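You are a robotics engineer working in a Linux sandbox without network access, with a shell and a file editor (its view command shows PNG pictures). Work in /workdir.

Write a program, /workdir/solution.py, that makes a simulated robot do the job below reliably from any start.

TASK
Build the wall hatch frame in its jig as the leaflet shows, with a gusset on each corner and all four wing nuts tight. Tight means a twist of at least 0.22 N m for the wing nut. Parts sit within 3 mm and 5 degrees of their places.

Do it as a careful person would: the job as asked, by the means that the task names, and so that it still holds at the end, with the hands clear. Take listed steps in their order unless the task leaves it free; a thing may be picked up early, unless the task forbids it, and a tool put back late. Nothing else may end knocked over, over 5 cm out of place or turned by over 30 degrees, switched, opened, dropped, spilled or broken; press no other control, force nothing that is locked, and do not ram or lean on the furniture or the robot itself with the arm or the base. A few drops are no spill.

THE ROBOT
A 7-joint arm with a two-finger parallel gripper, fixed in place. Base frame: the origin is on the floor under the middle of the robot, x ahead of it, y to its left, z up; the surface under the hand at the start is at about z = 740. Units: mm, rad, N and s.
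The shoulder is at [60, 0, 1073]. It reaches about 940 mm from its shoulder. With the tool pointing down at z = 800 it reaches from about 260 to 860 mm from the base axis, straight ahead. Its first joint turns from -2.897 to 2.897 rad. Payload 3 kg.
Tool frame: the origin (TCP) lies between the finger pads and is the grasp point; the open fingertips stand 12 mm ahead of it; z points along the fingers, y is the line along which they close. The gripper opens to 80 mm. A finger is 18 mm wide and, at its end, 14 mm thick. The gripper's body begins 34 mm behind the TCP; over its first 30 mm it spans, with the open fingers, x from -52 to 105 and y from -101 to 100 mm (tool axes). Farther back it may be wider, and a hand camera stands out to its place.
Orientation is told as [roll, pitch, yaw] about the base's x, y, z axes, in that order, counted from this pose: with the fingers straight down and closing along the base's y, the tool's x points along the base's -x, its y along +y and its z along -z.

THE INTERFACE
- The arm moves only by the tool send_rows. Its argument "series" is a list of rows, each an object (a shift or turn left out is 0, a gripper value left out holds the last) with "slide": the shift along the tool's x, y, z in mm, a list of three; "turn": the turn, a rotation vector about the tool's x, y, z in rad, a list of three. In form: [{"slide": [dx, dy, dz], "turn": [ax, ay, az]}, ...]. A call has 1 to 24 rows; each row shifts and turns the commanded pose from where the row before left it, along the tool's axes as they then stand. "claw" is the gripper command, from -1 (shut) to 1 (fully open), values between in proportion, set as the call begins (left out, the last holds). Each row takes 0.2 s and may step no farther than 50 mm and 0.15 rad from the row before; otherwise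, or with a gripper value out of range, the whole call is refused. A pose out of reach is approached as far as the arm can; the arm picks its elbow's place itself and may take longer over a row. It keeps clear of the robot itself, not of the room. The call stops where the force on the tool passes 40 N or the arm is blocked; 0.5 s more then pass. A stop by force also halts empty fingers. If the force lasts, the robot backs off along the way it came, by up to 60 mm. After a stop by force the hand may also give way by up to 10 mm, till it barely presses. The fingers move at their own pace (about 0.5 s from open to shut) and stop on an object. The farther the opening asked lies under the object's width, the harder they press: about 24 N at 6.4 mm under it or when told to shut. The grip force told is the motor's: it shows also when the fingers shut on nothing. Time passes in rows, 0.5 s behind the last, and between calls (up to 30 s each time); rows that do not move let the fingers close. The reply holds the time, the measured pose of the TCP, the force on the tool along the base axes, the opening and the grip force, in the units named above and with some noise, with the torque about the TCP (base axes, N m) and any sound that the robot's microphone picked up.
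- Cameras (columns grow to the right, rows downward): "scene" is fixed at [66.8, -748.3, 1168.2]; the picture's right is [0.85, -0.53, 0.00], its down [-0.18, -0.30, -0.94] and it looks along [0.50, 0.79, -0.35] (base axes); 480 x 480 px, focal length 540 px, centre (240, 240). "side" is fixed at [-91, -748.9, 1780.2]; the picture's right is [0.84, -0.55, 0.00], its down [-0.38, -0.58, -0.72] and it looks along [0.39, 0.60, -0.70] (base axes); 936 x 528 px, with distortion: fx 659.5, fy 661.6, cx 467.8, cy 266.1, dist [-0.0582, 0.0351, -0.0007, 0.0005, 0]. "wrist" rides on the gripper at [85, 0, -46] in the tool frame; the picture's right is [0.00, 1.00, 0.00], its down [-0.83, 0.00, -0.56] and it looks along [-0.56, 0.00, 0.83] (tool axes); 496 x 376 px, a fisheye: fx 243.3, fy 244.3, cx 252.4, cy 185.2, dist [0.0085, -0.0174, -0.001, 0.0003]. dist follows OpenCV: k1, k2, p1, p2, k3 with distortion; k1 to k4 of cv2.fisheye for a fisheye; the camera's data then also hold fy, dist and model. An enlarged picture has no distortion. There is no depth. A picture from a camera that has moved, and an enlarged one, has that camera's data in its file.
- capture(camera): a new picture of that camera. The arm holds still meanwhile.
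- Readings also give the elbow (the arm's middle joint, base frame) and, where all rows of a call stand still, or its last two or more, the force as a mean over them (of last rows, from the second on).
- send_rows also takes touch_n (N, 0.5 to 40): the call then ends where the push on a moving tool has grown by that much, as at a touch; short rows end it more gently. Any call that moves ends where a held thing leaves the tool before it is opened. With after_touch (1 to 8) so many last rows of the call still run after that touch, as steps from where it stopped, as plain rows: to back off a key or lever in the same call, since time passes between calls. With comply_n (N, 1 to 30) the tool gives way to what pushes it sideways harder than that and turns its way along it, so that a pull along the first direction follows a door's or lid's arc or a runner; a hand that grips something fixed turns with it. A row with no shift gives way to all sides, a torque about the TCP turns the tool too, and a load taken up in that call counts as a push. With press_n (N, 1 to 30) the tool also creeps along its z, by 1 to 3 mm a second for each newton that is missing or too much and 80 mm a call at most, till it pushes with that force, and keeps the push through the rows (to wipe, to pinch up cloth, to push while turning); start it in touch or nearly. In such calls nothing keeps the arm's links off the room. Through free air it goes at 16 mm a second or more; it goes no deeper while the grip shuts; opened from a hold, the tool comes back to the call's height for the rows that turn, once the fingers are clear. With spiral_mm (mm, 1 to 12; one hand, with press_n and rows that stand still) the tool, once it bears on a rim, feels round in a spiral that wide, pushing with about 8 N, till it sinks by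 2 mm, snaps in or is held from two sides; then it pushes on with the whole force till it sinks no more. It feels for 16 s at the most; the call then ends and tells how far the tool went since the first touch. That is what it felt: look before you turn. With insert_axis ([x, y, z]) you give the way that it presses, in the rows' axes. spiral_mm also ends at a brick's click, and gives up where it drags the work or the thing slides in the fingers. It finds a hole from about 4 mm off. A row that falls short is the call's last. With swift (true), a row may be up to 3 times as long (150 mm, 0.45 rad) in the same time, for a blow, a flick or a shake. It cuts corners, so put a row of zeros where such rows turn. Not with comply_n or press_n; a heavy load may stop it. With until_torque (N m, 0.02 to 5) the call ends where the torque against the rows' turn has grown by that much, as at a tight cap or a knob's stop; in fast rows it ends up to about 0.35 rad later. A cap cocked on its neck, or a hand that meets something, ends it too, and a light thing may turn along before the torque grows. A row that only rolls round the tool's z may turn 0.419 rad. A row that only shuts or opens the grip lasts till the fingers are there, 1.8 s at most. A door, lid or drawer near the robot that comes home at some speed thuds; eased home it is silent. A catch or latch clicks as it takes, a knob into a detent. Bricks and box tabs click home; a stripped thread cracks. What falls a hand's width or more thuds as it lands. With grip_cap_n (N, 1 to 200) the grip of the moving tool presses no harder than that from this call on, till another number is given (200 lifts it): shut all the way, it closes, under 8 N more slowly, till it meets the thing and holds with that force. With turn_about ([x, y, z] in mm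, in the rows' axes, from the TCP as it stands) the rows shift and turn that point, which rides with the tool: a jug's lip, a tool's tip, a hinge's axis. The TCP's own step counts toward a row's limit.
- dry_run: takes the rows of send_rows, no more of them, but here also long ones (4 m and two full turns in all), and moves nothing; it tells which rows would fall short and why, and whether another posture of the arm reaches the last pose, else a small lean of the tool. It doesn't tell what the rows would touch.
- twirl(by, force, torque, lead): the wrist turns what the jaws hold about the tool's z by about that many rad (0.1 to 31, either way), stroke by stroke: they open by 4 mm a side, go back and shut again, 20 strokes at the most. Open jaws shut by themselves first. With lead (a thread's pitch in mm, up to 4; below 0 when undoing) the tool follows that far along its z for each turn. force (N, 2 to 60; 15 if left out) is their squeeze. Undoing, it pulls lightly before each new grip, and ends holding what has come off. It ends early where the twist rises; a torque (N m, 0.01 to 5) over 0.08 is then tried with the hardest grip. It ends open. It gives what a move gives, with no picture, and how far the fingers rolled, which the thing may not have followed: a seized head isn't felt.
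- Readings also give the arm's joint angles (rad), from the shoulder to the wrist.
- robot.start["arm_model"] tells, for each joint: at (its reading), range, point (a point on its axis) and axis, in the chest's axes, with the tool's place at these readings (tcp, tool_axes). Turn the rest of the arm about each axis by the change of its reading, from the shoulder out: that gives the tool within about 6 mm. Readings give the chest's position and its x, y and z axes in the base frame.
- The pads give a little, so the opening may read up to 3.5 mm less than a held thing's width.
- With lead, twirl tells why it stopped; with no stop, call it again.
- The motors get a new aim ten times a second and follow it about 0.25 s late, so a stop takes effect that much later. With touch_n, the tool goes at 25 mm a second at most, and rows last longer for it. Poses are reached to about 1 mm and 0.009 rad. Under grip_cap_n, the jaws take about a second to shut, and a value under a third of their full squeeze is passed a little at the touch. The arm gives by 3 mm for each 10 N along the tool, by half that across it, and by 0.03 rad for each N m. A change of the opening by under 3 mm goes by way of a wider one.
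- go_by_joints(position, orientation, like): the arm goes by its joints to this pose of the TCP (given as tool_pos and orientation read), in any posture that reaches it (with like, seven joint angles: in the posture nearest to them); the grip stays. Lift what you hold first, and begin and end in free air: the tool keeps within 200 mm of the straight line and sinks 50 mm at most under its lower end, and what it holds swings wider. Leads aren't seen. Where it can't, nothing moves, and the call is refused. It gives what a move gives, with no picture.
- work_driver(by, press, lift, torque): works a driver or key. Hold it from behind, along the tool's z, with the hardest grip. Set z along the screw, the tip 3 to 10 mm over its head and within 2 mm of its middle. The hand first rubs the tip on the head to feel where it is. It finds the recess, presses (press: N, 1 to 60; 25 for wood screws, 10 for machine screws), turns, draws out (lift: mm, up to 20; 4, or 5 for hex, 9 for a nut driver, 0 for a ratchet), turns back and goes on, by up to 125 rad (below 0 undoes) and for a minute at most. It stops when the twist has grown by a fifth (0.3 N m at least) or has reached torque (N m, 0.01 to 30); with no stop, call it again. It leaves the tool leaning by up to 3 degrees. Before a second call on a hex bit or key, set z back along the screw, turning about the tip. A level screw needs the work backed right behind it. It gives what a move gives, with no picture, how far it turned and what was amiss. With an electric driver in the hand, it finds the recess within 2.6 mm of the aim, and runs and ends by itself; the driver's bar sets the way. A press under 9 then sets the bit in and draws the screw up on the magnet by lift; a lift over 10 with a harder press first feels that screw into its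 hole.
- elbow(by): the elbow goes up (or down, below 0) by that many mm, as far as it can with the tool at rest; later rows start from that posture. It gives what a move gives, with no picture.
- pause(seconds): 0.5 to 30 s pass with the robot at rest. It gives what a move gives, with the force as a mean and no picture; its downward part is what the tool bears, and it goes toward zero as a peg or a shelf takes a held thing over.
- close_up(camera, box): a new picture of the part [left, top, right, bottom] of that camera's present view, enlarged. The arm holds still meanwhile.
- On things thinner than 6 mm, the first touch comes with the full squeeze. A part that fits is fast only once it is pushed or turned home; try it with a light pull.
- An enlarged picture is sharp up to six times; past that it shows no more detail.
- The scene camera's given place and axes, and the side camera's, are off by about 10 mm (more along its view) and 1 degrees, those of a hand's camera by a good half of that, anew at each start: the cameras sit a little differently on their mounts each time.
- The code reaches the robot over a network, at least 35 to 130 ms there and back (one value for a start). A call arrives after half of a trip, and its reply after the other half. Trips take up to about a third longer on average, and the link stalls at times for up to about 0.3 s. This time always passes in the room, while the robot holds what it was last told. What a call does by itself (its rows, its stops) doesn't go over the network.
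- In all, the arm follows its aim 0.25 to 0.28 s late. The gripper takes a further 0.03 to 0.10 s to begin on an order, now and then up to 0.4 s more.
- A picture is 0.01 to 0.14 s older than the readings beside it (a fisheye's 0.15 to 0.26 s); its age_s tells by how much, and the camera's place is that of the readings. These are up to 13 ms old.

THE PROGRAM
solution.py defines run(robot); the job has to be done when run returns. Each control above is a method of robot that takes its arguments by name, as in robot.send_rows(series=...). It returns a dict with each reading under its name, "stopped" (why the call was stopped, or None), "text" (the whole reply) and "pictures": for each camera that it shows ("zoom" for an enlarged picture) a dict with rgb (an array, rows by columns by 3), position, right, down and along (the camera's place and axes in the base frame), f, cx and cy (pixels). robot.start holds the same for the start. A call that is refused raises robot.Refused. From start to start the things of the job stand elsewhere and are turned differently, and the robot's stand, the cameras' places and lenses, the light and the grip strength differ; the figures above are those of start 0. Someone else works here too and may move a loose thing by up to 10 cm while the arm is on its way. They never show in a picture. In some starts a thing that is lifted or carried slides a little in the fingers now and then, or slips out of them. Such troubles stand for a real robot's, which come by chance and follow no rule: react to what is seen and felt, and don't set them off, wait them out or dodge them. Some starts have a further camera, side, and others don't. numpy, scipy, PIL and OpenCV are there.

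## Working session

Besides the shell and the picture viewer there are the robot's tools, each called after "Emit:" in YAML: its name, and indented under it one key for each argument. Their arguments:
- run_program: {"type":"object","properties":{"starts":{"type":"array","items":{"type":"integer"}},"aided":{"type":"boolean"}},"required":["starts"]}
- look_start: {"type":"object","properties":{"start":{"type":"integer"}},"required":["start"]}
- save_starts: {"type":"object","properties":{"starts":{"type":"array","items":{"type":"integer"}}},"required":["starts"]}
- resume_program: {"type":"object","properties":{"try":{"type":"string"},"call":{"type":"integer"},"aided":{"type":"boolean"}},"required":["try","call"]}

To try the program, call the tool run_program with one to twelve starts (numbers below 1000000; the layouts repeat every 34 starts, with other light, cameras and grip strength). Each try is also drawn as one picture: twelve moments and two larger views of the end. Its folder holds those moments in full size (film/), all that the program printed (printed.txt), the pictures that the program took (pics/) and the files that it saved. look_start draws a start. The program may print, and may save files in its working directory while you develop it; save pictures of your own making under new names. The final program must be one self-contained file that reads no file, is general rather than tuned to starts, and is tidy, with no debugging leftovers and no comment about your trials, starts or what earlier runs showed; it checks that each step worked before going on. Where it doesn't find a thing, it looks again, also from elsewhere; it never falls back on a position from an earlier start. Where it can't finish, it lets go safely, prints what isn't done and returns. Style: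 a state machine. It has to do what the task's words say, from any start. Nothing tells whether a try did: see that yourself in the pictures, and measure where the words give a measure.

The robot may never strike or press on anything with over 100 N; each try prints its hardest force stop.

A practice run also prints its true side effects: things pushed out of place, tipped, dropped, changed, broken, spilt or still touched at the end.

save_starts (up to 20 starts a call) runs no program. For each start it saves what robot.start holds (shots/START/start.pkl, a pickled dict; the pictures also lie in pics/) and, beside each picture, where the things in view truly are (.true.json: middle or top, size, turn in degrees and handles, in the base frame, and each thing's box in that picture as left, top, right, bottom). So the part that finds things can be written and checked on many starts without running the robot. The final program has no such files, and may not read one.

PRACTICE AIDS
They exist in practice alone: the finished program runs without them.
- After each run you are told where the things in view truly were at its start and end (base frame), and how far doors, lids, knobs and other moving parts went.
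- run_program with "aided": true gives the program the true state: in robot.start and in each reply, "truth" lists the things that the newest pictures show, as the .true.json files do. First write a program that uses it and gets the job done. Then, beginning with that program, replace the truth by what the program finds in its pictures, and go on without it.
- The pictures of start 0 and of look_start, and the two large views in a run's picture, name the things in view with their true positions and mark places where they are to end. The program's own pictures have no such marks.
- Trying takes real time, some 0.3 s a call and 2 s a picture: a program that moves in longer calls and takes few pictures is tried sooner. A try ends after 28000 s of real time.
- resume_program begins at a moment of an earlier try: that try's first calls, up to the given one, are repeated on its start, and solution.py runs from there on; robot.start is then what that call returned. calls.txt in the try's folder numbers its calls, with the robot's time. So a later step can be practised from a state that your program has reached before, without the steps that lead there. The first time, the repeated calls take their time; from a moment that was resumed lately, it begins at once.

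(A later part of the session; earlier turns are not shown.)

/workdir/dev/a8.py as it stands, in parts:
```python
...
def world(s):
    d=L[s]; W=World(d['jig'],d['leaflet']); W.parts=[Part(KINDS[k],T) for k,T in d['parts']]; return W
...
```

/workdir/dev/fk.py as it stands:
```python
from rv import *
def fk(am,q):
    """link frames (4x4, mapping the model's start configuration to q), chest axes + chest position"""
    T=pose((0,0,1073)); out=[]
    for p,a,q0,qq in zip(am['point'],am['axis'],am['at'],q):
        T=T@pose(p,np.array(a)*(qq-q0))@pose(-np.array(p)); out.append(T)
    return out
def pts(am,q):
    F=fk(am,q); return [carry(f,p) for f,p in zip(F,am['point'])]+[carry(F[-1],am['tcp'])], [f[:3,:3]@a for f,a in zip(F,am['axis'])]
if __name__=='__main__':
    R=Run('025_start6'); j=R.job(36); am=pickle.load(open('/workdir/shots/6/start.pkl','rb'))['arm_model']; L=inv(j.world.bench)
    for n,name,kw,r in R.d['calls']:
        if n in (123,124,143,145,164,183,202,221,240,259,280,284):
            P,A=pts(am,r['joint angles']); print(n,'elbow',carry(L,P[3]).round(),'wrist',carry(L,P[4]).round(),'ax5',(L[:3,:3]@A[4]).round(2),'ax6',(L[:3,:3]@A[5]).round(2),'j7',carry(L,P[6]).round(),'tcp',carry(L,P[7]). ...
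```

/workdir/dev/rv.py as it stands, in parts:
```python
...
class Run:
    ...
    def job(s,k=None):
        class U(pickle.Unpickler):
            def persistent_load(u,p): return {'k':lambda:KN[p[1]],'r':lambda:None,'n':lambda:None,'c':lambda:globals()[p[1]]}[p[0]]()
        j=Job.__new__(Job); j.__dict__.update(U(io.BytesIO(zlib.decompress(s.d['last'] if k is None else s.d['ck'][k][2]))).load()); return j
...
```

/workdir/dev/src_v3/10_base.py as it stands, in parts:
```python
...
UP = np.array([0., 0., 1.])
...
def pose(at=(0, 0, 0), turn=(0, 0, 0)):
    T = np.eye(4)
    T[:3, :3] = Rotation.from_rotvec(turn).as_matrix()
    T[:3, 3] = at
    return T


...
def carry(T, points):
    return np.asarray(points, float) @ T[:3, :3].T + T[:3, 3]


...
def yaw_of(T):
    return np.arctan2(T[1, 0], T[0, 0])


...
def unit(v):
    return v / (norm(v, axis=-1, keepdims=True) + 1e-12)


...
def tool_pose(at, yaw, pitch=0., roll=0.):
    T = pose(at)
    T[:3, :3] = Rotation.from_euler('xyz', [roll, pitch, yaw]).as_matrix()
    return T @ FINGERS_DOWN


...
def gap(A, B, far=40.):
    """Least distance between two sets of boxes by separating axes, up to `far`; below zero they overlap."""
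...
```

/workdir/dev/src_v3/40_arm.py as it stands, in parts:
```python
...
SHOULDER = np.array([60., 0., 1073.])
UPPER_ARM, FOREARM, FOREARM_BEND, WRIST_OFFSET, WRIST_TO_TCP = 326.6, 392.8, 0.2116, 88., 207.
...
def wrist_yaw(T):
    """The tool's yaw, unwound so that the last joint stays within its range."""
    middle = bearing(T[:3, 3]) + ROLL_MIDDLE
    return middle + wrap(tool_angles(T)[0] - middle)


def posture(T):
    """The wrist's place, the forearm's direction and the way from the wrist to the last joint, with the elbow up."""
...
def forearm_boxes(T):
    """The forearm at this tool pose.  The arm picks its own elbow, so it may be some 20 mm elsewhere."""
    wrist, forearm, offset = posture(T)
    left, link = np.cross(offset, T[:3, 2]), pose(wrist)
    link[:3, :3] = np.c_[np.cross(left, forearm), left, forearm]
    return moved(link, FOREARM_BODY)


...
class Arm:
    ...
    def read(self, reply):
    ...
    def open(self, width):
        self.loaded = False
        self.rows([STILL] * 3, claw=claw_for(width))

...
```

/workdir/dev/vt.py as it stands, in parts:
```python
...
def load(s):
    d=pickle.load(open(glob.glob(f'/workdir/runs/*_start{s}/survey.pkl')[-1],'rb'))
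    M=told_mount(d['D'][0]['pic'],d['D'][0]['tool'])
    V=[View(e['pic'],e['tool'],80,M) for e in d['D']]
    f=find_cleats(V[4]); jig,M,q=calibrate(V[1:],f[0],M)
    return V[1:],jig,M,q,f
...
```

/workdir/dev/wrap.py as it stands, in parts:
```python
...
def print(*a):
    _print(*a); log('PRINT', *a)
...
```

```bash
cd /workdir/dev; cat src/20_shapes.py src/30_vision.py; python3 - <<'E'
import pickle
L=pickle.load(open('layouts.pkl','rb')); print(type(L), len(L)); 
k=list(L)[0] if isinstance(L,dict) else 0
print(k, str(L[k])[:600])
E
```

```text
# ---------------------------------------------------------------- shapes

class Shape:
    """A thing's edges as sample points (place, direction, the two faces' normals, rounding, convex or not),
    its upright round posts, and boxes that fill it."""

    def __init__(self, pitch=4.):
        self.pitch = pitch
        self.edges = np.zeros((0, 14))
        self.posts = []
        self.solid = boxes()

    def edge(self, a, b, face1, face2, rounding=0., convex=True):
        length = norm(b - a)
        n = min(30, max(2, round(length / self.pitch)))
        margin = min(1.5 / length, 0.2)
        rows = [np.r_[a + (b - a) * f, (b - a) / length, face1, face2, rounding, convex]
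                for f in margin + (1 - 2 * margin) * (np.arange(n) + .5) / n]
        self.edges = np.vstack([self.edges, rows])

    def ring(self, x, y, z, radius, facing=1, n=12, hole=True):
        for t in np.arange(n) * 2 * PI / n:
            c, s = np.cos(t), np.sin(t)
            row = np.r_[x + radius * c, y + radius * s, z, -s, c, 0, UP * facing, UP * facing if hole else (c, s, 0), 0, 1]
            self.edges = np.vstack([self.edges, row])
        return self

    def post(self, x, y, radius, z0, z1, n=8):
        self.posts.append((x, y, radius, z0, z1))
        return self.ring(x, y, z1, radius, n=n, hole=False)

    def prism(self, outline, through, rounding=0.2):
        """A convex outline swept along the vector `through`."""
        outline, through = np.array(outline, float), np.array(through, float)
        ends = np.roll(outline, -1, 0)
        sides = unit(np.cross(ends - outline, through))
        sides *= np.sign(sides[0] @ (outline[0] - outline.mean(0)))
        for a, b, side, before in zip(outline, ends, sides, np.roll(sides, 1, 0)):
            self.edge(a, b, -unit(through), side, rounding)
            self.edge(a + through, b + through, unit(through), side, rounding)
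            if side @ before < 0.8 and norm(through) > 5:
                self.edge(a, a + through, side, before, rounding)
        return self

    def block(self, span, cuts=(), rounding=0.8):
        """A box with boxes cut out of it."""
        B = np.array([span, *cuts], float).reshape(-1, 3, 2)
        grid = [np.unique(B[:, k]) for k in range(3)]
        middles = np.stack(np.meshgrid(*[(g[1:] + g[:-1]) / 2 for g in grid], indexing='ij'), -1)
        full = np.ones(middles.shape[:3], bool)
        for cut in B[1:]:
            full &= ~((middles > cut[:, 0]) & (middles < cut[:, 1])).all(-1)
        for j, k in np.ndindex(full.shape[1:]):
            for filled, i0, i1 in runs(full[:, j, k]):
                if filled:
                    self.fill((*grid[0][[i0, i1]], *grid[1][j:j + 2], *grid[2][k:k + 2]))
        E = np.eye(3)
        for w in range(3):
            u, v = (w + 1) % 3, (w + 2) % 3
            cells = np.pad(full, 1).transpose(w, u, v)[1:-1]
            for i, j in np.ndindex(len(grid[u]), len(grid[v])):
                for around, m0, m1 in runs(map(tuple, cells[:, i:i + 2, j:j + 2].reshape(-1, 4))):
                    if sum(around) in (1, 3):
                        convex = sum(around) == 1
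                        a, b = divmod(around.index(convex), 2)
                        base, out = E[u] * grid[u][i] + E[v] * grid[v][j], 1 if convex else -1
                        self.edge(base + E[w] * grid[w][m0], base + E[w] * grid[w][m1], E[u] * (1 - 2 * a) * out,
                                  E[v] * (1 - 2 * b) * out, rounding * convex, convex)
        return self

    def fill(self, *spans):
        self.solid = np.vstack([self.solid, boxes(*spans)])
        return self

    def outline(self, eye):
        """Points and directions of the edges that face the eye, and which of them are silhouettes."""
        P, along, face1, face2, rounding, convex = np.split(self.edges, [3, 6, 9, 12, 13], 1)
        sight = unit(eye - P)
        facing = np.sort([(sight * face1).sum(1), (sight * face2).sum(1)], 0)
        shown = np.where(convex[:, 0] > 0, facing[1], facing[0]) > 0.1
        rim, between = facing[0] <= 0, face1 + face2
        grazing = unit(np.cross(along, sight))
        grazing *= np.sign((grazing * between).sum(1, keepdims=True))
        P = P + rounding * (np.where(rim[:, None], grazing, unit(between)) - between)
        found = [np.c_[P, along, rim][shown]]
        for x, y, radius, z0, z1 in self.posts:
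            side = radius * unit(np.array([y - eye[1], eye[0] - x, 0]))
            found += [[np.r_[s * side + (x, y, z), UP, 1] for s in SIGNS for z in np.arange(z0 + 1, z1, 2.5)]]
        found = np.vstack(found)
        found = found[~hidden(self.solid, eye, found[:, :3])]
        return found[:, :3], found[:, 3:6], found[:, 6] > 0


def runs(values):
    """Each run of equal values, with its first index and the one past its last."""
    start = 0
    for value, group in itertools.groupby(values):
        end = start + len(list(group))
        yield value, start, end
        start = end


PLATE, HALF, TALL = 12., 9.5, 38.            # the plate's thickness; half width and height of the frame's timber
RAIL_Y, END_X, INNER_X, GROOVE_Y, DOWEL_X = 90.5, 130.5, 43.5, 33.9, 104.5
BOLT_TOP, GUSSET_THICK = 57., 12.
GUSSET_HOLE = np.array([-15.5, -15.5, 0.])
CLEATS = np.array([(a * x, b * y, dx, dy) for a in SIGNS for b in SIGNS
                   for x, y, dx, dy in ((87, 74.5, 16, 6), (87, 106.5, 16, 6), (147.5, 90.5, 7, 12))])


def jig_shape():
    """Its origin is the middle of the plate's top."""
    shape = Shape(6).block((-160, 160, -120, 120, -PLATE, 0), rounding=0.5)
    for x, y, dx, dy in CLEATS:
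        shape.block((x - dx, x + dx, y - dy, y + dy, 0, 10), rounding=1.8)
    return shape


def rail_shape():
    shape = Shape().block((-140, 140, -HALF, HALF, 0, TALL),
                          [(s * x - 10, s * x + 10, -HALF, HALF, 19, TALL) for s in SIGNS for x in (INNER_X, 130)])
    for s in SIGNS:
        shape.post(s * END_X, 0, 2.9, 21, BOLT_TOP).post(s * DOWEL_X, 0, 4, TALL, 46)
    return shape


def stud_shape(grooves, holes=()):
    """Grooves are given as their x and the side they are on."""
    shape = Shape().block((-100, 100, -HALF, HALF, 0, TALL),
                          [(s * 90 - 10, s * 90 + 10, -HALF, HALF, 0, 19) for s in SIGNS]
                          + [(x - 10, x + 10, *sorted((side * 4.5, side * HALF)), 12, TALL) for x, side in grooves])
    for x in holes:
        shape.ring(x, 0, TALL, 3.9).ring(x, 0, 19, 3.9, -1)
    return shape


def gusset_shape():
    outline = (-25, -25), (24.5, -25), (24.5, 2), (2, 24.5), (-25, 24.5)
    shape = Shape().prism([(x, y, 0) for x, y in outline], UP * GUSSET_THICK)
    for x, y, radius in (*GUSSET_HOLE[:2], 3.8), (10.5, -15.5, 4.7), (-15.5, 10.5, 4.7):
        shape.ring(x, y, GUSSET_THICK, radius).ring(x, y, 0, radius, -1)
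    return shape.fill((-24.5, 24, -24.5, 2, 0, 12), (-24.5, 2, -24.5, 24, 0, 12), (0, 13, 0, 13, 0, 12))


def nut_shape():
    shape = Shape(2.5).post(0, 0, 6.8, 0, 9, 24).ring(0, 0, 0, 6.8, -1, 24, hole=False)
    shape.ring(0, 0, 9, 3.4, n=20).ring(0, 0, 0, 3.4, -1, 20)
    for s in SIGNS:
        wing = (6.5, 4), (10, 5), (16, 11.5), (16.5, 15), (14.5, 18), (9.5, 18), (5, 9)
        shape.prism([(s * x, -1.5, z) for x, z in wing], (0, 3, 0))
        shape.fill((*sorted((s * 8.5, s * 15)), -1.3, 1.3, 10, 17))
    return shape.fill((-5, 5, -4.5, 4.5, 0, 8.5))


# ---------------------------------------------------------------- pictures

class View:
    """An undistorted picture of the hand camera, which sits at `mount` on the tool."""

    def __init__(self, picture, tool, width, mount):
        self.focal, self.centre = picture['f'], np.array([picture['cx'], picture['cy']]) - 0.5
        self.image = cv2.GaussianBlur(picture['rgb'].astype(np.float32) + 12, (0, 0), 0.7)
        self.tool, self.width = tool, width
        self.set_mount(mount)

    def set_mount(self, mount):
        self.pose = self.tool @ mount
        self.eye = self.pose[:3, 3]
        self.free = np.ones(self.image.shape[:2], np.uint8)
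        for box in moved(self.tool, np.vstack([finger_boxes(self.width), PALM])):
            cv2.fillConvexPoly(self.free, cv2.convexHull(self.pixels(corners(box[None])).astype(np.int32)), 0)
        self.free = cv2.erode(self.free, np.ones((7, 7), np.uint8), borderValue=0)

    def without(self, things):
        """This view, blind to the edges of these shapes at these poses."""
        view = copy.copy(self)
        view.free = self.free.copy()
        for shape, T in things:
            P, along, _ = shape.outline(carry(inv(T), self.eye))
            ends = carry(T, np.stack([P - shape.pitch * along, P + shape.pitch * along], 1))
            cv2.polylines(view.free, np.round(self.pixels(ends)).astype(np.int32), False, 0, 5)
        return view

    def depth(self, points):
        return (points - self.eye) @ self.pose[:3, 2]

    def pixels(self, points):
        local = (points - self.eye) @ self.pose[:3, :3]
        return (local[..., :2] / np.maximum(local[..., 2:], 1) * self.focal + self.centre).astype(np.float32)

    def rays(self, pixels):
        return unit(np.c_[(pixels - self.centre) / self.focal, np.ones(len(pixels))] @ self.pose[:3, :3].T)

    def on_level(self, pixels, z):
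        rays = self.rays(pixels)
        return self.eye + rays * (z - self.eye[2]) / np.minimum(rays[:, 2:], -0.01)

    def sample(self, pixels):
        return cv2.remap(self.image, pixels.astype(np.float32), None, cv2.INTER_LINEAR, borderMode=cv2.BORDER_REPLICATE)

    def shows(self, points):
        at = np.clip(np.round(self.pixels(points)), 0, np.array(self.free.shape[::-1]) - 1).astype(int)
        return self.free[at[..., 1], at[..., 0]] > 0

    def match(self, shape, T, reach, others, rims_only=False):
        """Looks up to `reach` to both sides of each visible edge point of the shape for an edge in the picture.
        Gives the points, the normals of the sight planes, the points' distances from the edges, and weights."""
        P, along, rim = shape.outline(carry(inv(T), self.eye))
        P, along = carry(T, P), along @ T[:3, :3].T
        normal = np.cross(along, unit(P - self.eye))
        keep = self.shows(P) & (norm(normal, axis=1) > 0.3) & (rim | (not rims_only))
        keep[keep] = ~hidden(others, self.eye, P[keep])
        P, along, normal = P[keep], along[keep], unit(normal[keep])
        if not len(P):
            return P, normal, np.zeros(0), np.zeros(0)
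        pixel = np.median(self.depth(P)) / self.focal
        reach = max(reach, 1.5 * pixel)
        offsets = np.arange(-np.ceil(2 * reach / pixel) - 2, np.ceil(2 * reach / pixel) + 2.5) * pixel / 2
        across = P[:, None] + normal[:, None] * offsets[:, None]
        profile = sum(self.sample(self.pixels(across + k * pixel * along[:, None])) for k in (-1, 0, 1))
        slope = norm(profile[:, 2:] - profile[:, :-2], axis=2) / profile.mean((1, 2))[:, None]
        left, middle, right, offsets = slope[:, :-2], slope[:, 1:-1], slope[:, 2:], offsets[2:-2]
        merit = np.where((middle >= left) & (middle > right), middle * np.exp(-(offsets / reach) ** 2), 0)
        best = np.arange(len(P)), merit.argmax(1)
        a, b, c = left[best], middle[best], right[best]
        at = offsets[best[1]] + np.clip(0.5 * (a - c) / np.minimum(a - 2 * b + c, -1e-6), -1, 1) * pixel / 2
        return P, normal, -at, np.minimum(b / 0.15, 1) * (merit[best] > 0.025)


def twist_rows(points, normals, frame):
    """How the points move along their normals per shift and turn of the frame."""
    return np.c_[normals @ frame[:3, :3], np.cross(points - frame[:3, 3], normals) @ frame[:3, :3]]


ON_LEVEL = np.array([20, 20, 0.01, 1e-5, 1e-5, 0.5])      # how free a fit is in each shift and turn
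ANY_WAY = np.array([20, 20, 20, 0.5, 0.5, 0.5])


def fit(shape, T, views, others=boxes(), freedom=ON_LEVEL, axes=np.eye(4), reaches=(4, 3, 2, 1.2, 0.8), strict=False):
    """Moves the pose T till the shape's edges lie on those of the views.  Gives the pose and the share that do;
    if strict, the edges of the worst direction count as much as all together, and few edges count little."""
    total = np.zeros(6)
    middle = shape.edges[:, :3].mean(0)
    views = [view for view in views if view.shows(carry(T, shape.edges[:, :3])).any()]
    for reach in reaches:
        found = [view.match(shape, T, reach, others) for view in views]
        if sum(len(f[0]) for f in found) < 15:
            return T, 0.
        P, normal, distance, weight = (np.concatenate(column) for column in zip(*found))
        frame = shifted(axes, carry(T, middle) - axes[:3, 3])
        J = twist_rows(P, normal, frame)
        x = robust_step(J, distance, weight, max(0.2, reach / 4), freedom, total)
        total += x
        T = frame @ pose(x[:3], x[3:]) @ inv(frame) @ T
    pixel = np.concatenate([view.depth(f[0]) / view.focal for view, f in zip(views, found)])
    fits = np.sqrt(weight) * np.exp(-((distance + J @ x) / np.hypot(0.6, 0.6 * pixel)) ** 2)
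    if not strict:
        return T, fits.mean()
    facing = np.cos(np.arctan2(normal[:, 1], normal[:, 0]) - np.arange(8)[:, None] * PI / 8) ** 6
    return T, np.sqrt(fits.sum() / (len(fits) + 30) * np.min(facing @ fits / (facing.sum(1) + 5)))


# ---------------------------------------------------------------- the jig, and the hand camera's true place

JIG = jig_shape()
TABLE_Z = 740.


def told_mount(picture, tool):
    u, _, vt = np.linalg.svd(np.stack([picture[k] for k in ('right', 'down', 'along')], 1))
    camera = pose(picture['position'])
    camera[:3, :3] = u @ vt
    return inv(tool) @ camera


def yellowness(colours):
    return np.log(colours) @ np.float32([0.5, 0.5, -1])


def spot_jig(picture, cell=5., n=44):
    """The jig's rough pose in any camera's picture, from its blue plate and yellow cleats, and how well they match."""
    axis = np.arange(-1000, 1000, cell)
    points = np.stack(np.meshgrid(axis, axis, [TABLE_Z + PLATE + 5]), -1)[:, :, 0]
    local = (points - picture['position']) @ np.stack([picture[k] for k in ('right', 'down', 'along')], 1)
    off_axis = np.arctan2(norm(local[..., :2], axis=2), local[..., 2])
    spread = off_axis if picture.get('model') == 'fisheye' else np.tan(np.minimum(off_axis, 1.5))
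    pixels = unit(local[..., :2]) * spread[..., None] * picture['f'] + (picture['cx'], picture['cy'])
    shown = ((pixels > 1) & (pixels < np.array(picture['rgb'].shape[1::-1]) - 2)).all(2) & (off_axis < 1.05)
    plan = cv2.remap(yellowness(picture['rgb'] + np.float32(12)), pixels.astype(np.float32), None, cv2.INTER_LINEAR)
    plan[~shown] = np.median(plan[shown]) if shown.any() else 0
    plan += np.random.default_rng(0).normal(0, 0.02, plan.shape)
    patch = np.stack(np.meshgrid(*[np.arange(-n, n + 1) * cell] * 2, [0]), -1)[:, :, 0]
    best = flat(600, 0, TABLE_Z + PLATE), 0.
    for yaw in np.radians(np.arange(0, 180, 3)):
        local = carry(flat(0, 0, 0, -yaw), patch)[..., :2]
        template = -0.45 * (abs(local) < (160, 120)).all(-1)
        template[(abs(local[:, :, None] - CLEATS[:, :2]) < CLEATS[:, 2:] + 1).all(-1).any(-1)] = 0.6
        template = cv2.GaussianBlur(template.astype(np.float32), (0, 0), 1)
        _, score, _, (i, j) = cv2.minMaxLoc(cv2.matchTemplate(plan, template, cv2.TM_CCOEFF_NORMED))
        x, y = axis[i + n], axis[j + n]
        if score > best[1] and 300 < np.hypot(x, y) < 900:
            best = flat(x, y, TABLE_Z + PLATE, yaw - PI * (y * np.cos(yaw) < x * np.sin(yaw))), score
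    return best


def jig_guesses(pictures):
    """Rough poses of the jig, first those on which most cameras agree."""
    found = [spot_jig(picture) for picture in pictures]
    support = [score + sum(s for U, s in found if norm((U - T)[:3, 3]) < 90) for T, score in found]
    return [found[i][0] for i in np.argsort(support)[::-1] if support[i] > 0.9]


def find_cleats(view):
    """Yellow spots of the view that form the pattern of the jig's cleats: the jig's pose, the cleats' places
    in it and the spots' pixels.  None if there are too few."""
    yellow = yellowness(view.image)
    yellow -= cv2.morphologyEx(yellow, cv2.MORPH_OPEN, np.ones((45, 45), np.uint8))
    _, _, stats, pixels = cv2.connectedComponentsWithStats(((yellow > 0.7) * view.free).astype(np.uint8))
    spots = view.on_level(pixels, TABLE_Z + PLATE + 7)
    area = stats[:, 4] * (view.depth(spots) / view.focal) ** 2
    keep = (area > 150) & (area < 1000) & (stats[:, 4] > 8)
    pixels, spots, cleats = pixels[keep], spots[keep, :2] @ [1, 1j], CLEATS[:, :2] @ [1, 1j]
    best, most = None, 6.
    for (a, b), (c, d) in itertools.product(itertools.combinations(spots, 2), itertools.permutations(cleats, 2)):
        turn = (b - a) / (d - c)
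        if abs(d - c) > 140 and abs(abs(turn) - 1) < 0.1:
            middle = a - turn * c
            miss = abs((middle + turn * cleats)[:, None] - spots)
            count = np.exp(-(miss.min(1) / 8) ** 2).sum()
            if count > most and (1j * turn / middle).real > 0:
                seen = miss.min(1) < 8
                most, best = count, (flat(middle.real, middle.imag, TABLE_Z + PLATE, np.angle(turn)),
                                     np.c_[CLEATS[seen, :2], np.full(seen.sum(), 7.)], pixels[miss.argmin(1)[seen]])
    return best


def calibrate(views, jig, mount):
    """From views of the jig from several places and turns of the hand: the jig's pose, the camera's mount, and
    how well the two fit."""
    freedom = np.array([30, 30, 0.01, 1e-5, 1e-5, 0.3, 30, 30, 30, 0.1, 0.1, 0.1])
    cleats = [find_cleats(view) for view in views]
    if not any(cleats):
        return jig, mount, 0.
    for reach in (None, None, None, 3, 2, 1.5, 1, 0.8):
        rows = []
        for view, seen in zip(views, cleats):
            if reach:
                P, normal, distance, weight = view.match(JIG, jig, reach, boxes(), rims_only=True)
            elif seen:
                P = np.tile(carry(jig, seen[1]), (2, 1))
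                normal = np.vstack([unit(np.cross(view.rays(seen[2]), view.pose[:3, k])) for k in (0, 1)])
                distance, weight = ((P - view.eye) * normal).sum(1), np.ones(len(P))
            else:
                continue
            rows.append(np.c_[twist_rows(P, normal, jig), -twist_rows(P, normal, view.pose), distance, weight])
        rows = np.vstack(rows)
        x = robust_step(rows[:, :12], rows[:, 12], rows[:, 13], max(0.2, reach / 4) if reach else 4, freedom)
        jig, mount = jig @ pose(x[:3], x[3:6]), mount @ pose(x[6:9], x[9:])
        for view in views:
            view.set_mount(mount)
    return jig, mount, np.mean(abs(rows[:, 12]) < 0.5)
<class 'dict'> 15
0 {'jig': array([[ 4.30976264e-04,  9.99999907e-01,  4.52363243e-08,
         5.79928838e+02],
       [-9.99999907e-01,  4.30976264e-04, -3.62949144e-07,
         9.49747086e+01],
       [-3.62968606e-07, -4.50798977e-08,  1.00000000e+00,
         7.51996442e+02],
       [ 0.00000000e+00,  0.00000000e+00,  0.00000000e+00,
         1.00000000e+00]]), 'mount': array([[ 1.11654725e-02, -8.23985978e-01, -5.66500168e-01,
         9.43855405e+01],
       [ 9.99931996e-01,  7.29312513e-03,  9.10022734e-03,
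        -8.85933723e-03],
       [-3.36690311e-03, -5.66563252e-01,  8.24011374e-01,
        -5.8
```

```bash
cd /workdir/dev; export OMP_NUM_THREADS=1 OPENBLAS_NUM_THREADS=1; cat > e1.py <<'E'
from fk import *
am=pickle.load(open('/workdir/shots/6/start.pkl','rb'))['arm_model']
S=np.array([[0,55,0,50],[0,78,0,50],[0,50,-180,52],[0,0,-220,60]]+[[s*10,y,z,22] for s in(-1,1) for y,z in((80,-140),(85,-110),(90,-80),(95,-50))],float)
R=Run('026_start6'); j=R.job(); L=inv(j.world.bench)
print('jig',j.jig[:3,3].round(),yaw_of(j.jig), 'shoulder in bench',carry(L,SHOULDER).round())
for n,name,kw,r in R.d['calls']:
    if 'tool_pos' not in r: continue
    T=tool_pose(r['tool_pos'],*r['orientation'][::-1])
    if carry(L,T[:3,3])[0]>-300: continue
    P,A=pts(am,r['joint angles']); link=pose(P[4]); link[:3,:3]=np.c_[np.cross(A[5],A[4]),A[5],A[4]]
    C=carry(L@link,S[:,:3]); i=np.argmin(C[:,0]-S[:,3]); x=C[i,0]-S[i,3]
    lean=[k[-5:] for k in r if 'leant' in k]
    w=posture(T)[0]
    print(n,'tcp',carry(L,T[:3,3]).round(),'q3 %.2f'%r['joint angles'][2],'elbow',carry(L,P[3]).round(),'wrist',carry(L,P[4]).round(),'model',carry(L,w).round(),'left',i,round(x),C[i].round(),'gap %.0f'%gap(forearm_boxes(T),j.world.fixed),lean)
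E
python3 e1.py; grep -v "^  [0-9]" ../runs/026_start6/log.txt | sed -n '95,200p' | cut -c1-170 | grep -v "fit \|hand "
```

```text
jig [580. -55. 752.] -1.5714132214360812 shoulder in bench [ -55. -520.  333.]
87 tcp [-310.  104.   98.] q3 -0.41 elbow [-213. -302.  518.] wrist [-296.   18.  306.] model [-277.   23.  306.] left 1 -423 [-373.    5.  306.] gap 40 []
89 tcp [-310.  106.   55.] q3 -0.37 elbow [-218. -287.  494.] wrist [-297.   19.  261.] model [-277.   25.  261.] left 1 -424 [-374.    7.  261.] gap 40 []
90 tcp [-307.  106.   29.] q3 -0.35 elbow [-220. -279.  480.] wrist [-295.   18.  235.] model [-274.   24.  236.] left 1 -422 [-372.    8.  235.] gap 40 []
91 tcp [-309.  106.   30.] q3 -0.35 elbow [-221. -280.  480.] wrist [-298.   19.  238.] model [-277.   25.  238.] left 1 -425 [-375.    8.  237.] gap 40 []
92 tcp [-309.  106.   30.] q3 -0.35 elbow [-221. -280.  480.] wrist [-298.   19.  238.] model [-277.   25.  237.] left 1 -425 [-375.    8.  237.] gap 40 []
112 tcp [-331.  -14.  102.] q3 -0.45 elbow [-210. -380.  584.] wrist [-298. -145.  282.] model [-260. -122.  286.] left 1 -422 [-372. -168.  278.] gap 40 []
113 tcp [-361.  -14.  100.] q3 -0.50 elbow [-231. -387.  574.] wrist [-327. -146.  279.] model [-288. -118.  286.] left 1 -450 [-400. -172.  274.] gap 40 [' 41 N']
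114 tcp [-361.  -14.  100.] q3 -0.51 elbow [-231. -387.  574.] wrist [-327. -145.  279.] model [-288. -118.  286.] left 1 -450 [-400. -172.  274.] gap 40 []
115 tcp [-362.  -14.  149.] q3 -0.61 elbow [-210. -407.  597.] wrist [-323. -143.  329.] model [-294. -123.  334.] left 1 -444 [-394. -174.  323.] gap 40 []
136 tcp [-365.  -13.  101.] q3 -0.47 elbow [-227. -383.  574.] wrist [-328. -142.  281.] model [-293. -117.  287.] left 1 -450 [-400. -171.  275.] gap 40 [' 42 N']
137 tcp [-366.  -13.  101.] q3 -0.47 elbow [-227. -383.  574.] wrist [-328. -142.  281.] model [-293. -117.  287.] left 1 -450 [-400. -171.  275.] gap 40 []
138 tcp [-367.  -15.  151.] q3 -0.57 elbow [-205. -405.  599.] wrist [-323. -142.  332.] model [-299. -124.  335.] left 1 -443 [-393. -176.  324.] gap 40 []
159 tcp [-371.  -10.  100.] q3 -0.51 elbow [-236. -386.  569.] wrist [-337. -139.  281.] model [-300. -113.  287.] left 1 -459 [-409. -167.  275.] gap 40 [' 12 N']
160 tcp [-371.  -10.  100.] q3 -0.51 elbow [-236. -386.  569.] wrist [-337. -139.  280.] model [-299. -113.  286.] left 1 -459 [-409. -166.  274.] gap 40 [' 19 N']
161 tcp [-371.  -10.  105.] q3 -0.52 elbow [-234. -388.  572.] wrist [-336. -139.  286.] model [-300. -114.  292.] left 1 -458 [-408. -167.  280.] gap 40 [' 21 N']
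182 tcp [-359.  -17.   99.] q3 -0.53 elbow [-233. -390.  574.] wrist [-327. -148.  279.] model [-286. -120.  285.] left 1 -451 [-401. -173.  274.] gap 40 [' 41 N']
183 tcp [-359.  -17.   99.] q3 -0.53 elbow [-234. -390.  573.] wrist [-328. -148.  278.] model [-287. -120.  285.] left 1 -452 [-402. -174.  273.] gap 40 []
184 tcp [-357.  -17.  149.] q3 -0.64 elbow [-210. -411.  598.] wrist [-320. -146.  329.] model [-290. -126.  334.] left 1 -441 [-391. -176.  323.] gap 40 []
205 tcp [-372.  -10.   97.] q3 -0.50 elbow [-237. -385.  568.] wrist [-337. -140.  277.] model [-300. -113.  284.] left 1 -460 [-410. -168.  272.] gap 40 [' 11 N']
206 tcp [-372.  -10.   97.] q3 -0.50 elbow [-237. -385.  568.] wrist [-337. -140.  277.] model [-300. -113.  284.] left 1 -459 [-409. -167.  272.] gap 40 ['o 7 N']
207 tcp [-371.  -12.  149.] q3 -0.60 elbow [-214. -406.  594.] wrist [-332. -140.  330.] model [-303. -120.  334.] left 1 -453 [-403. -172.  323.] gap 36 ['o 7 N']
228 tcp [-329.   -8.  100.] q3 -0.11 elbow [-161. -347.  589.] wrist [-267. -123.  284.] model [-259. -116.  285.] left 1 -376 [-326. -173.  272.] gap 40 []
229 tcp [-385.   -9.  101.] q3 -0.10 elbow [-183. -345.  577.] wrist [-317. -119.  286.] model [-311. -113.  287.] left 1 -421 [-371. -174.  273.] gap 33 []
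231 tcp [-379.   -6.   53.] q3 -0.10 elbow [-197. -323.  551.] wrist [-310. -115.  238.] model [-301. -103.  241.] left 1 -412 [-362. -171.  225.] gap 40 []
232 tcp [-382.   -9.   57.] q3 -0.10 elbow [-197. -325.  553.] wrist [-313. -116.  242.] model [-304. -106.  244.] left 1 -415 [-365. -173.  228.] gap 40 []
233 tcp [-382.   -7.   33.] q3 -0.13 elbow [-209. -318.  538.] wrist [-313. -116.  217.] model [-301.  -99.  221.] left 1 -416 [-366. -172.  204.] gap 40 []
234 tcp [-382.   -8.   33.] q3 -0.13 elbow [-208. -317.  538.] wrist [-312. -118.  216.] model [-298.  -99.  220.] left 1 -415 [-365. -173.  203.] gap 40 []
235 tcp [-329.   -9.   54.] q3 -0.19 elbow [-188. -330.  563.] wrist [-269. -123.  238.] model [-253. -102.  245.] left 1 -375 [-325. -176.  224.] gap 40 []
237 tcp [-331.  -10.   41.] q3 -0.17 elbow [-191. -323.  555.] wrist [-270. -123.  226.] model [-251.  -97.  232.] left 1 -376 [-326. -176.  212.] gap 40 []
238 tcp [-331.   -9.   33.] q3 -0.17 elbow [-194. -318.  549.] wrist [-269. -122.  217.] model [-249.  -92.  225.] left 1 -375 [-325. -175.  203.] gap 40 []
239 tcp [-330.   -9.   33.] q3 -0.17 elbow [-194. -318.  549.] wrist [-268. -123.  217.] model [-247.  -92.  225.] left 1 -374 [-324. -176.  203.] gap 40 []
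240 tcp [-331.   -9.   92.] q3 -0.15 elbow [-169. -346.  584.] wrist [-270. -124.  276.] model [-261. -113.  279.] left 1 -377 [-327. -176.  263.] gap 40 []
242 tcp [-329.  -18.  150.] q3 -0.44 elbow [-183. -380.  599.] wrist [-304.  -92.  361.] model [-292.  -86.  361.] left 1 -428 [-378. -118.  361.] gap 35 []
243 tcp [-331.  -20.   99.] q3 -0.47 elbow [-212. -371.  577.] wrist [-310. -105.  306.] model [-289.  -97.  306.] left 1 -436 [-386. -123.  306.] gap 40 []
245 tcp [-330.  -17.   56.] q3 -0.41 elbow [-227. -352.  554.] wrist [-313. -104.  262.] model [-288.  -94.  262.] left 1 -440 [-390. -119.  262.] gap 40 []
246 tcp [-330.  -20.   53.] q3 -0.41 elbow [-228. -353.  554.] wrist [-313. -106.  260.] model [-288.  -97.  260.] left 1 -440 [-390. -122.  260.] gap 40 []
247 tcp [-330.  -21.   30.] q3 -0.39 elbow [-236. -344.  540.] wrist [-316. -106.  238.] model [-288.  -97.  237.] left 1 -443 [-393. -119.  238.] gap 40 []
248 tcp [-332.  -19.   30.] q3 -0.39 elbow [-238. -345.  539.] wrist [-318. -106.  237.] model [-289.  -96.  237.] left 1 -444 [-394. -119.  237.] gap 40 []
249 tcp [-332.  -20.   30.] q3 -0.39 elbow [-238. -345.  539.] wrist [-318. -106.  237.] model [-289.  -96.  237.] left 1 -444 [-394. -119.  237.] gap 40 []
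54: search @207 
   stray end stud [-380 -19 9] y1.67 p0.01 r-0.00 m0.56 flat v225
   cpu 68
55: choose @227 
56: approach @227 end stud [-379.6 -18.7 -12.0] -> [-330.0 -20.0 -12.0] PARK grip [10.5 .0 31.9] w19 [.00 .00 .25 .00 .00] open 35 cost 2.3
57: grasp @230 
58: bring @234 
59: set_down @235 
60: choose @241 
62: grasp @244 
63: bring @250 
64: aim @251 
65: enter @252 
66: enter @255 
67: press @258 
68: release @259 
69: choose @262 
70: inspect @262 
71: push_home @272 
72: choose @272 
74: grasp @274 
75: bring @280 
76: aim @281 
77: enter @282 
78: enter @285 
79: press @288 
80: release @289 
81: choose @292 
83: grasp @294 
84: bring @299 
85: aim @301 
86: enter @302 
87: enter @304 
88: press @309 
89: release @310 
90: choose @313 
91: inspect @313 
92: push_home @322 
93: choose @322 
95: grasp @324 
96: bring @329 
   INJECTED block [281.4 -158.0 83.9]
PRINT bring: the part has slipped out of the fingers
97: recover @333 
98: search @335 
   stray block [285 -132 -3] y-2.88 p0.01 r1.54 m0.74 flat v353
   cpu 19
99: choose @355 
100: approach @355 block [288.5 -144.6 -3.2] -> [291.0 -153.8 -12.0] TIP grip [7.9 20.3 43.2] w0 [.00] open 80 cost 1.2
101: tip_up @357 
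102: search @363 
   stray block [286 -133 -4] y0.26 p-0.01 r-1.51 m0.68 flat v381
   cpu 18
103: choose @383 
104: approach @383 block [289.2 -145.4 -4.5] -> [291.6 -154.6 -12.0] TIP grip [-7.9 -20.3 43.2] w0 [.00] open 80 cost 1.2
105: tip_up @385 
106: search @390 
   stray block [287 -136 -2] y-2.88 p0.01 r-1.61 m0.69 flat v408
   cpu 17
107: choose @410 
108: approach @410 block [283.3 -123.7 -1.8] -> [280.8 -114.5 -12.0] TIP grip [7.9 -20.3 43.2] w0 [.00] open 80 cost 1.4
109: tip_up @412 
110: search @416 
   stray block [288 -138 -5] y0.26 p-0.02 r-1.55 m0.66 flat v434
   cpu 17
111: choose @436 
```

View /workdir/runs/026_start6/film/03_405s.png

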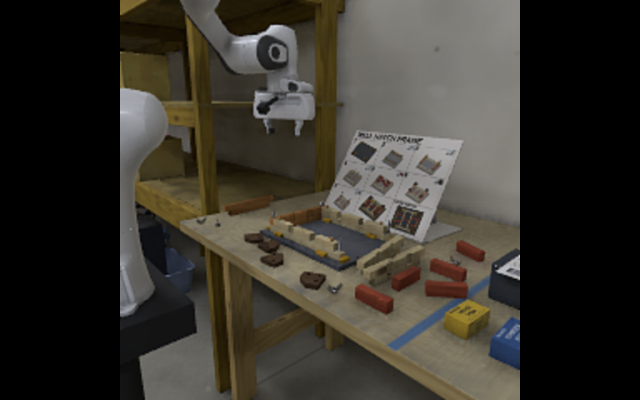

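```bash
cd /workdir/dev; export OMP_NUM_THREADS=1 OPENBLAS_NUM_THREADS=1; cat > e2.py <<'E'
from fk import *
am=pickle.load(open('/workdir/shots/6/start.pkl','rb'))['arm_model']
print(am['range'],am['at'])
D=[]
for d in sorted(glob.glob('/workdir/runs/02[2-6]_*')):
    try: R=pickle.load(open(d+'/dev.pkl','rb'))
    except Exception as e: continue
    last=None
    for n,name,kw,r in R['calls']:
        if 'tool_pos' not in r: continue
        T=tool_pose(r['tool_pos'],*r['orientation'][::-1])
        if last is not None and norm(T-last)<15: continue
        last=T
        q=np.array(r['joint angles']); P,A=pts(am,q)
        if T[2,3]>900: continue
        D.append((T,q,P[3],P[4],A[4],A[5]))
pickle.dump(D,open('sw.pkl','wb')); print(len(D))
E
python3 e2.py; cat > e3.py <<'E'
from rv import *
D=pickle.load(open('sw.pkl','rb'))
X=[];Y=[];Q=[]
for T,q,E,W,a5,a6 in D:
    w=unit(W-SHOULDER); left=unit(np.cross(UP,w)); up=np.cross(w,left); e=E-SHOULDER
    phi=np.arctan2(e@left,e@up)
    hub=T[:3,3]-WRIST_TO_TCP*T[:3,2]-SHOULDER; b=np.arctan2(hub[1],hub[0]); out=unit(hub*(1,1,0)); l=np.cross(UP,out)
    rel=wrist_yaw(T)-b
    X.append([1,b,rel,T[:3,2]@l,T[:3,2]@out,norm(hub[:2])/500-1]); Y.append(phi); Q.append(q)
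X=np.array(X);Y=np.array(Y);Q=np.array(Q)
for cols in ([0,1,2],[0,1,2,3],[0,1,2,3,4,5]):
    c=np.linalg.lstsq(X[:,cols],Y,rcond=None)[0]; r=Y-X[:,cols]@c; print(cols,c.round(3),Y.std().round(3),r.std().round(3),np.percentile(r,[1,5,95,99]).round(2))
import matplotlib; matplotlib.use('Agg'); import matplotlib.pyplot as p
f,a=p.subplots(1,3,figsize=(15,5)); a[0].scatter(X[:,2],Y,c=X[:,1],s=5); a[1].scatter(X[:,1],Y,c=X[:,2],s=5); a[2].scatter(X[:,3],Y,c=X[:,2],s=5); f.savefig('m.png',dpi=70)
E
python3 e3.py
```

```text
[[-2.86234, 2.86234], [-1.72788, 1.72788], [-2.86234, 2.86234], [0.10472, 3.03687], [-2.86234, 2.86234], [-0.57596, 3.12414], [-3.64774, 2.07694]] [0.13648, -0.46234, 0.00419, 2.68659, 0.00227, 0.91752, 0.13875]
4924
[0, 1, 2] [ 0.059 -0.122 -0.07 ] 0.296 0.273 [-0.47 -0.43  0.34  0.89]
[0, 1, 2, 3] [ 0.061 -0.123 -0.073 -0.509] 0.296 0.272 [-0.47 -0.43  0.33  0.89]
[0, 1, 2, 3, 4, 5] [ 0.077 -0.113 -0.076 -0.495  0.127 -0.12 ] 0.296 0.271 [-0.46 -0.42  0.35  0.89]Traceback (most recent call last):
  File "/workdir/dev/e3.py", line 13, in <module>
    import matplotlib; matplotlib.use('Agg'); import matplotlib.pyplot as p
    ^^^^^^^^^^^^^^^^^
ModuleNotFoundError: No module named 'matplotlib'
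```

```bash
cd /workdir/dev; export OMP_NUM_THREADS=1 OPENBLAS_NUM_THREADS=1; python3 - <<'E'
s=open('e3.py').read().split('import matplotlib')[0]
s+='''
im=np.full((500,1500,3),255,np.uint8)
for k,(i,c,sc) in enumerate(((2,1,70),(1,2,200),(3,2,400))):
    cv2.line(im,(k*500,250),(k*500+499,250),(0,0,0)); cv2.line(im,(k*500+250,0),(k*500+250,499),(0,0,0))
    col=cv2.applyColorMap(np.uint8(255*(X[:,c]-X[:,c].min())/np.ptp(X[:,c]))[:,None],cv2.COLORMAP_JET)[:,0]
    for x,y,cc in zip(X[:,i],Y,col): cv2.circle(im,(int(k*500+250+x*sc),int(250-y*220)),1,cc.tolist(),-1)
cv2.imwrite('m.png',im)
'''
open('e3.py','w').write(s)
E
python3 e3.py
```

```text
[0, 1, 2] [ 0.059 -0.122 -0.07 ] 0.296 0.273 [-0.47 -0.43  0.34  0.89]
[0, 1, 2, 3] [ 0.061 -0.123 -0.073 -0.509] 0.296 0.272 [-0.47 -0.43  0.33  0.89]
[0, 1, 2, 3, 4, 5] [ 0.077 -0.113 -0.076 -0.495  0.127 -0.12 ] 0.296 0.271 [-0.46 -0.42  0.35  0.89]
```

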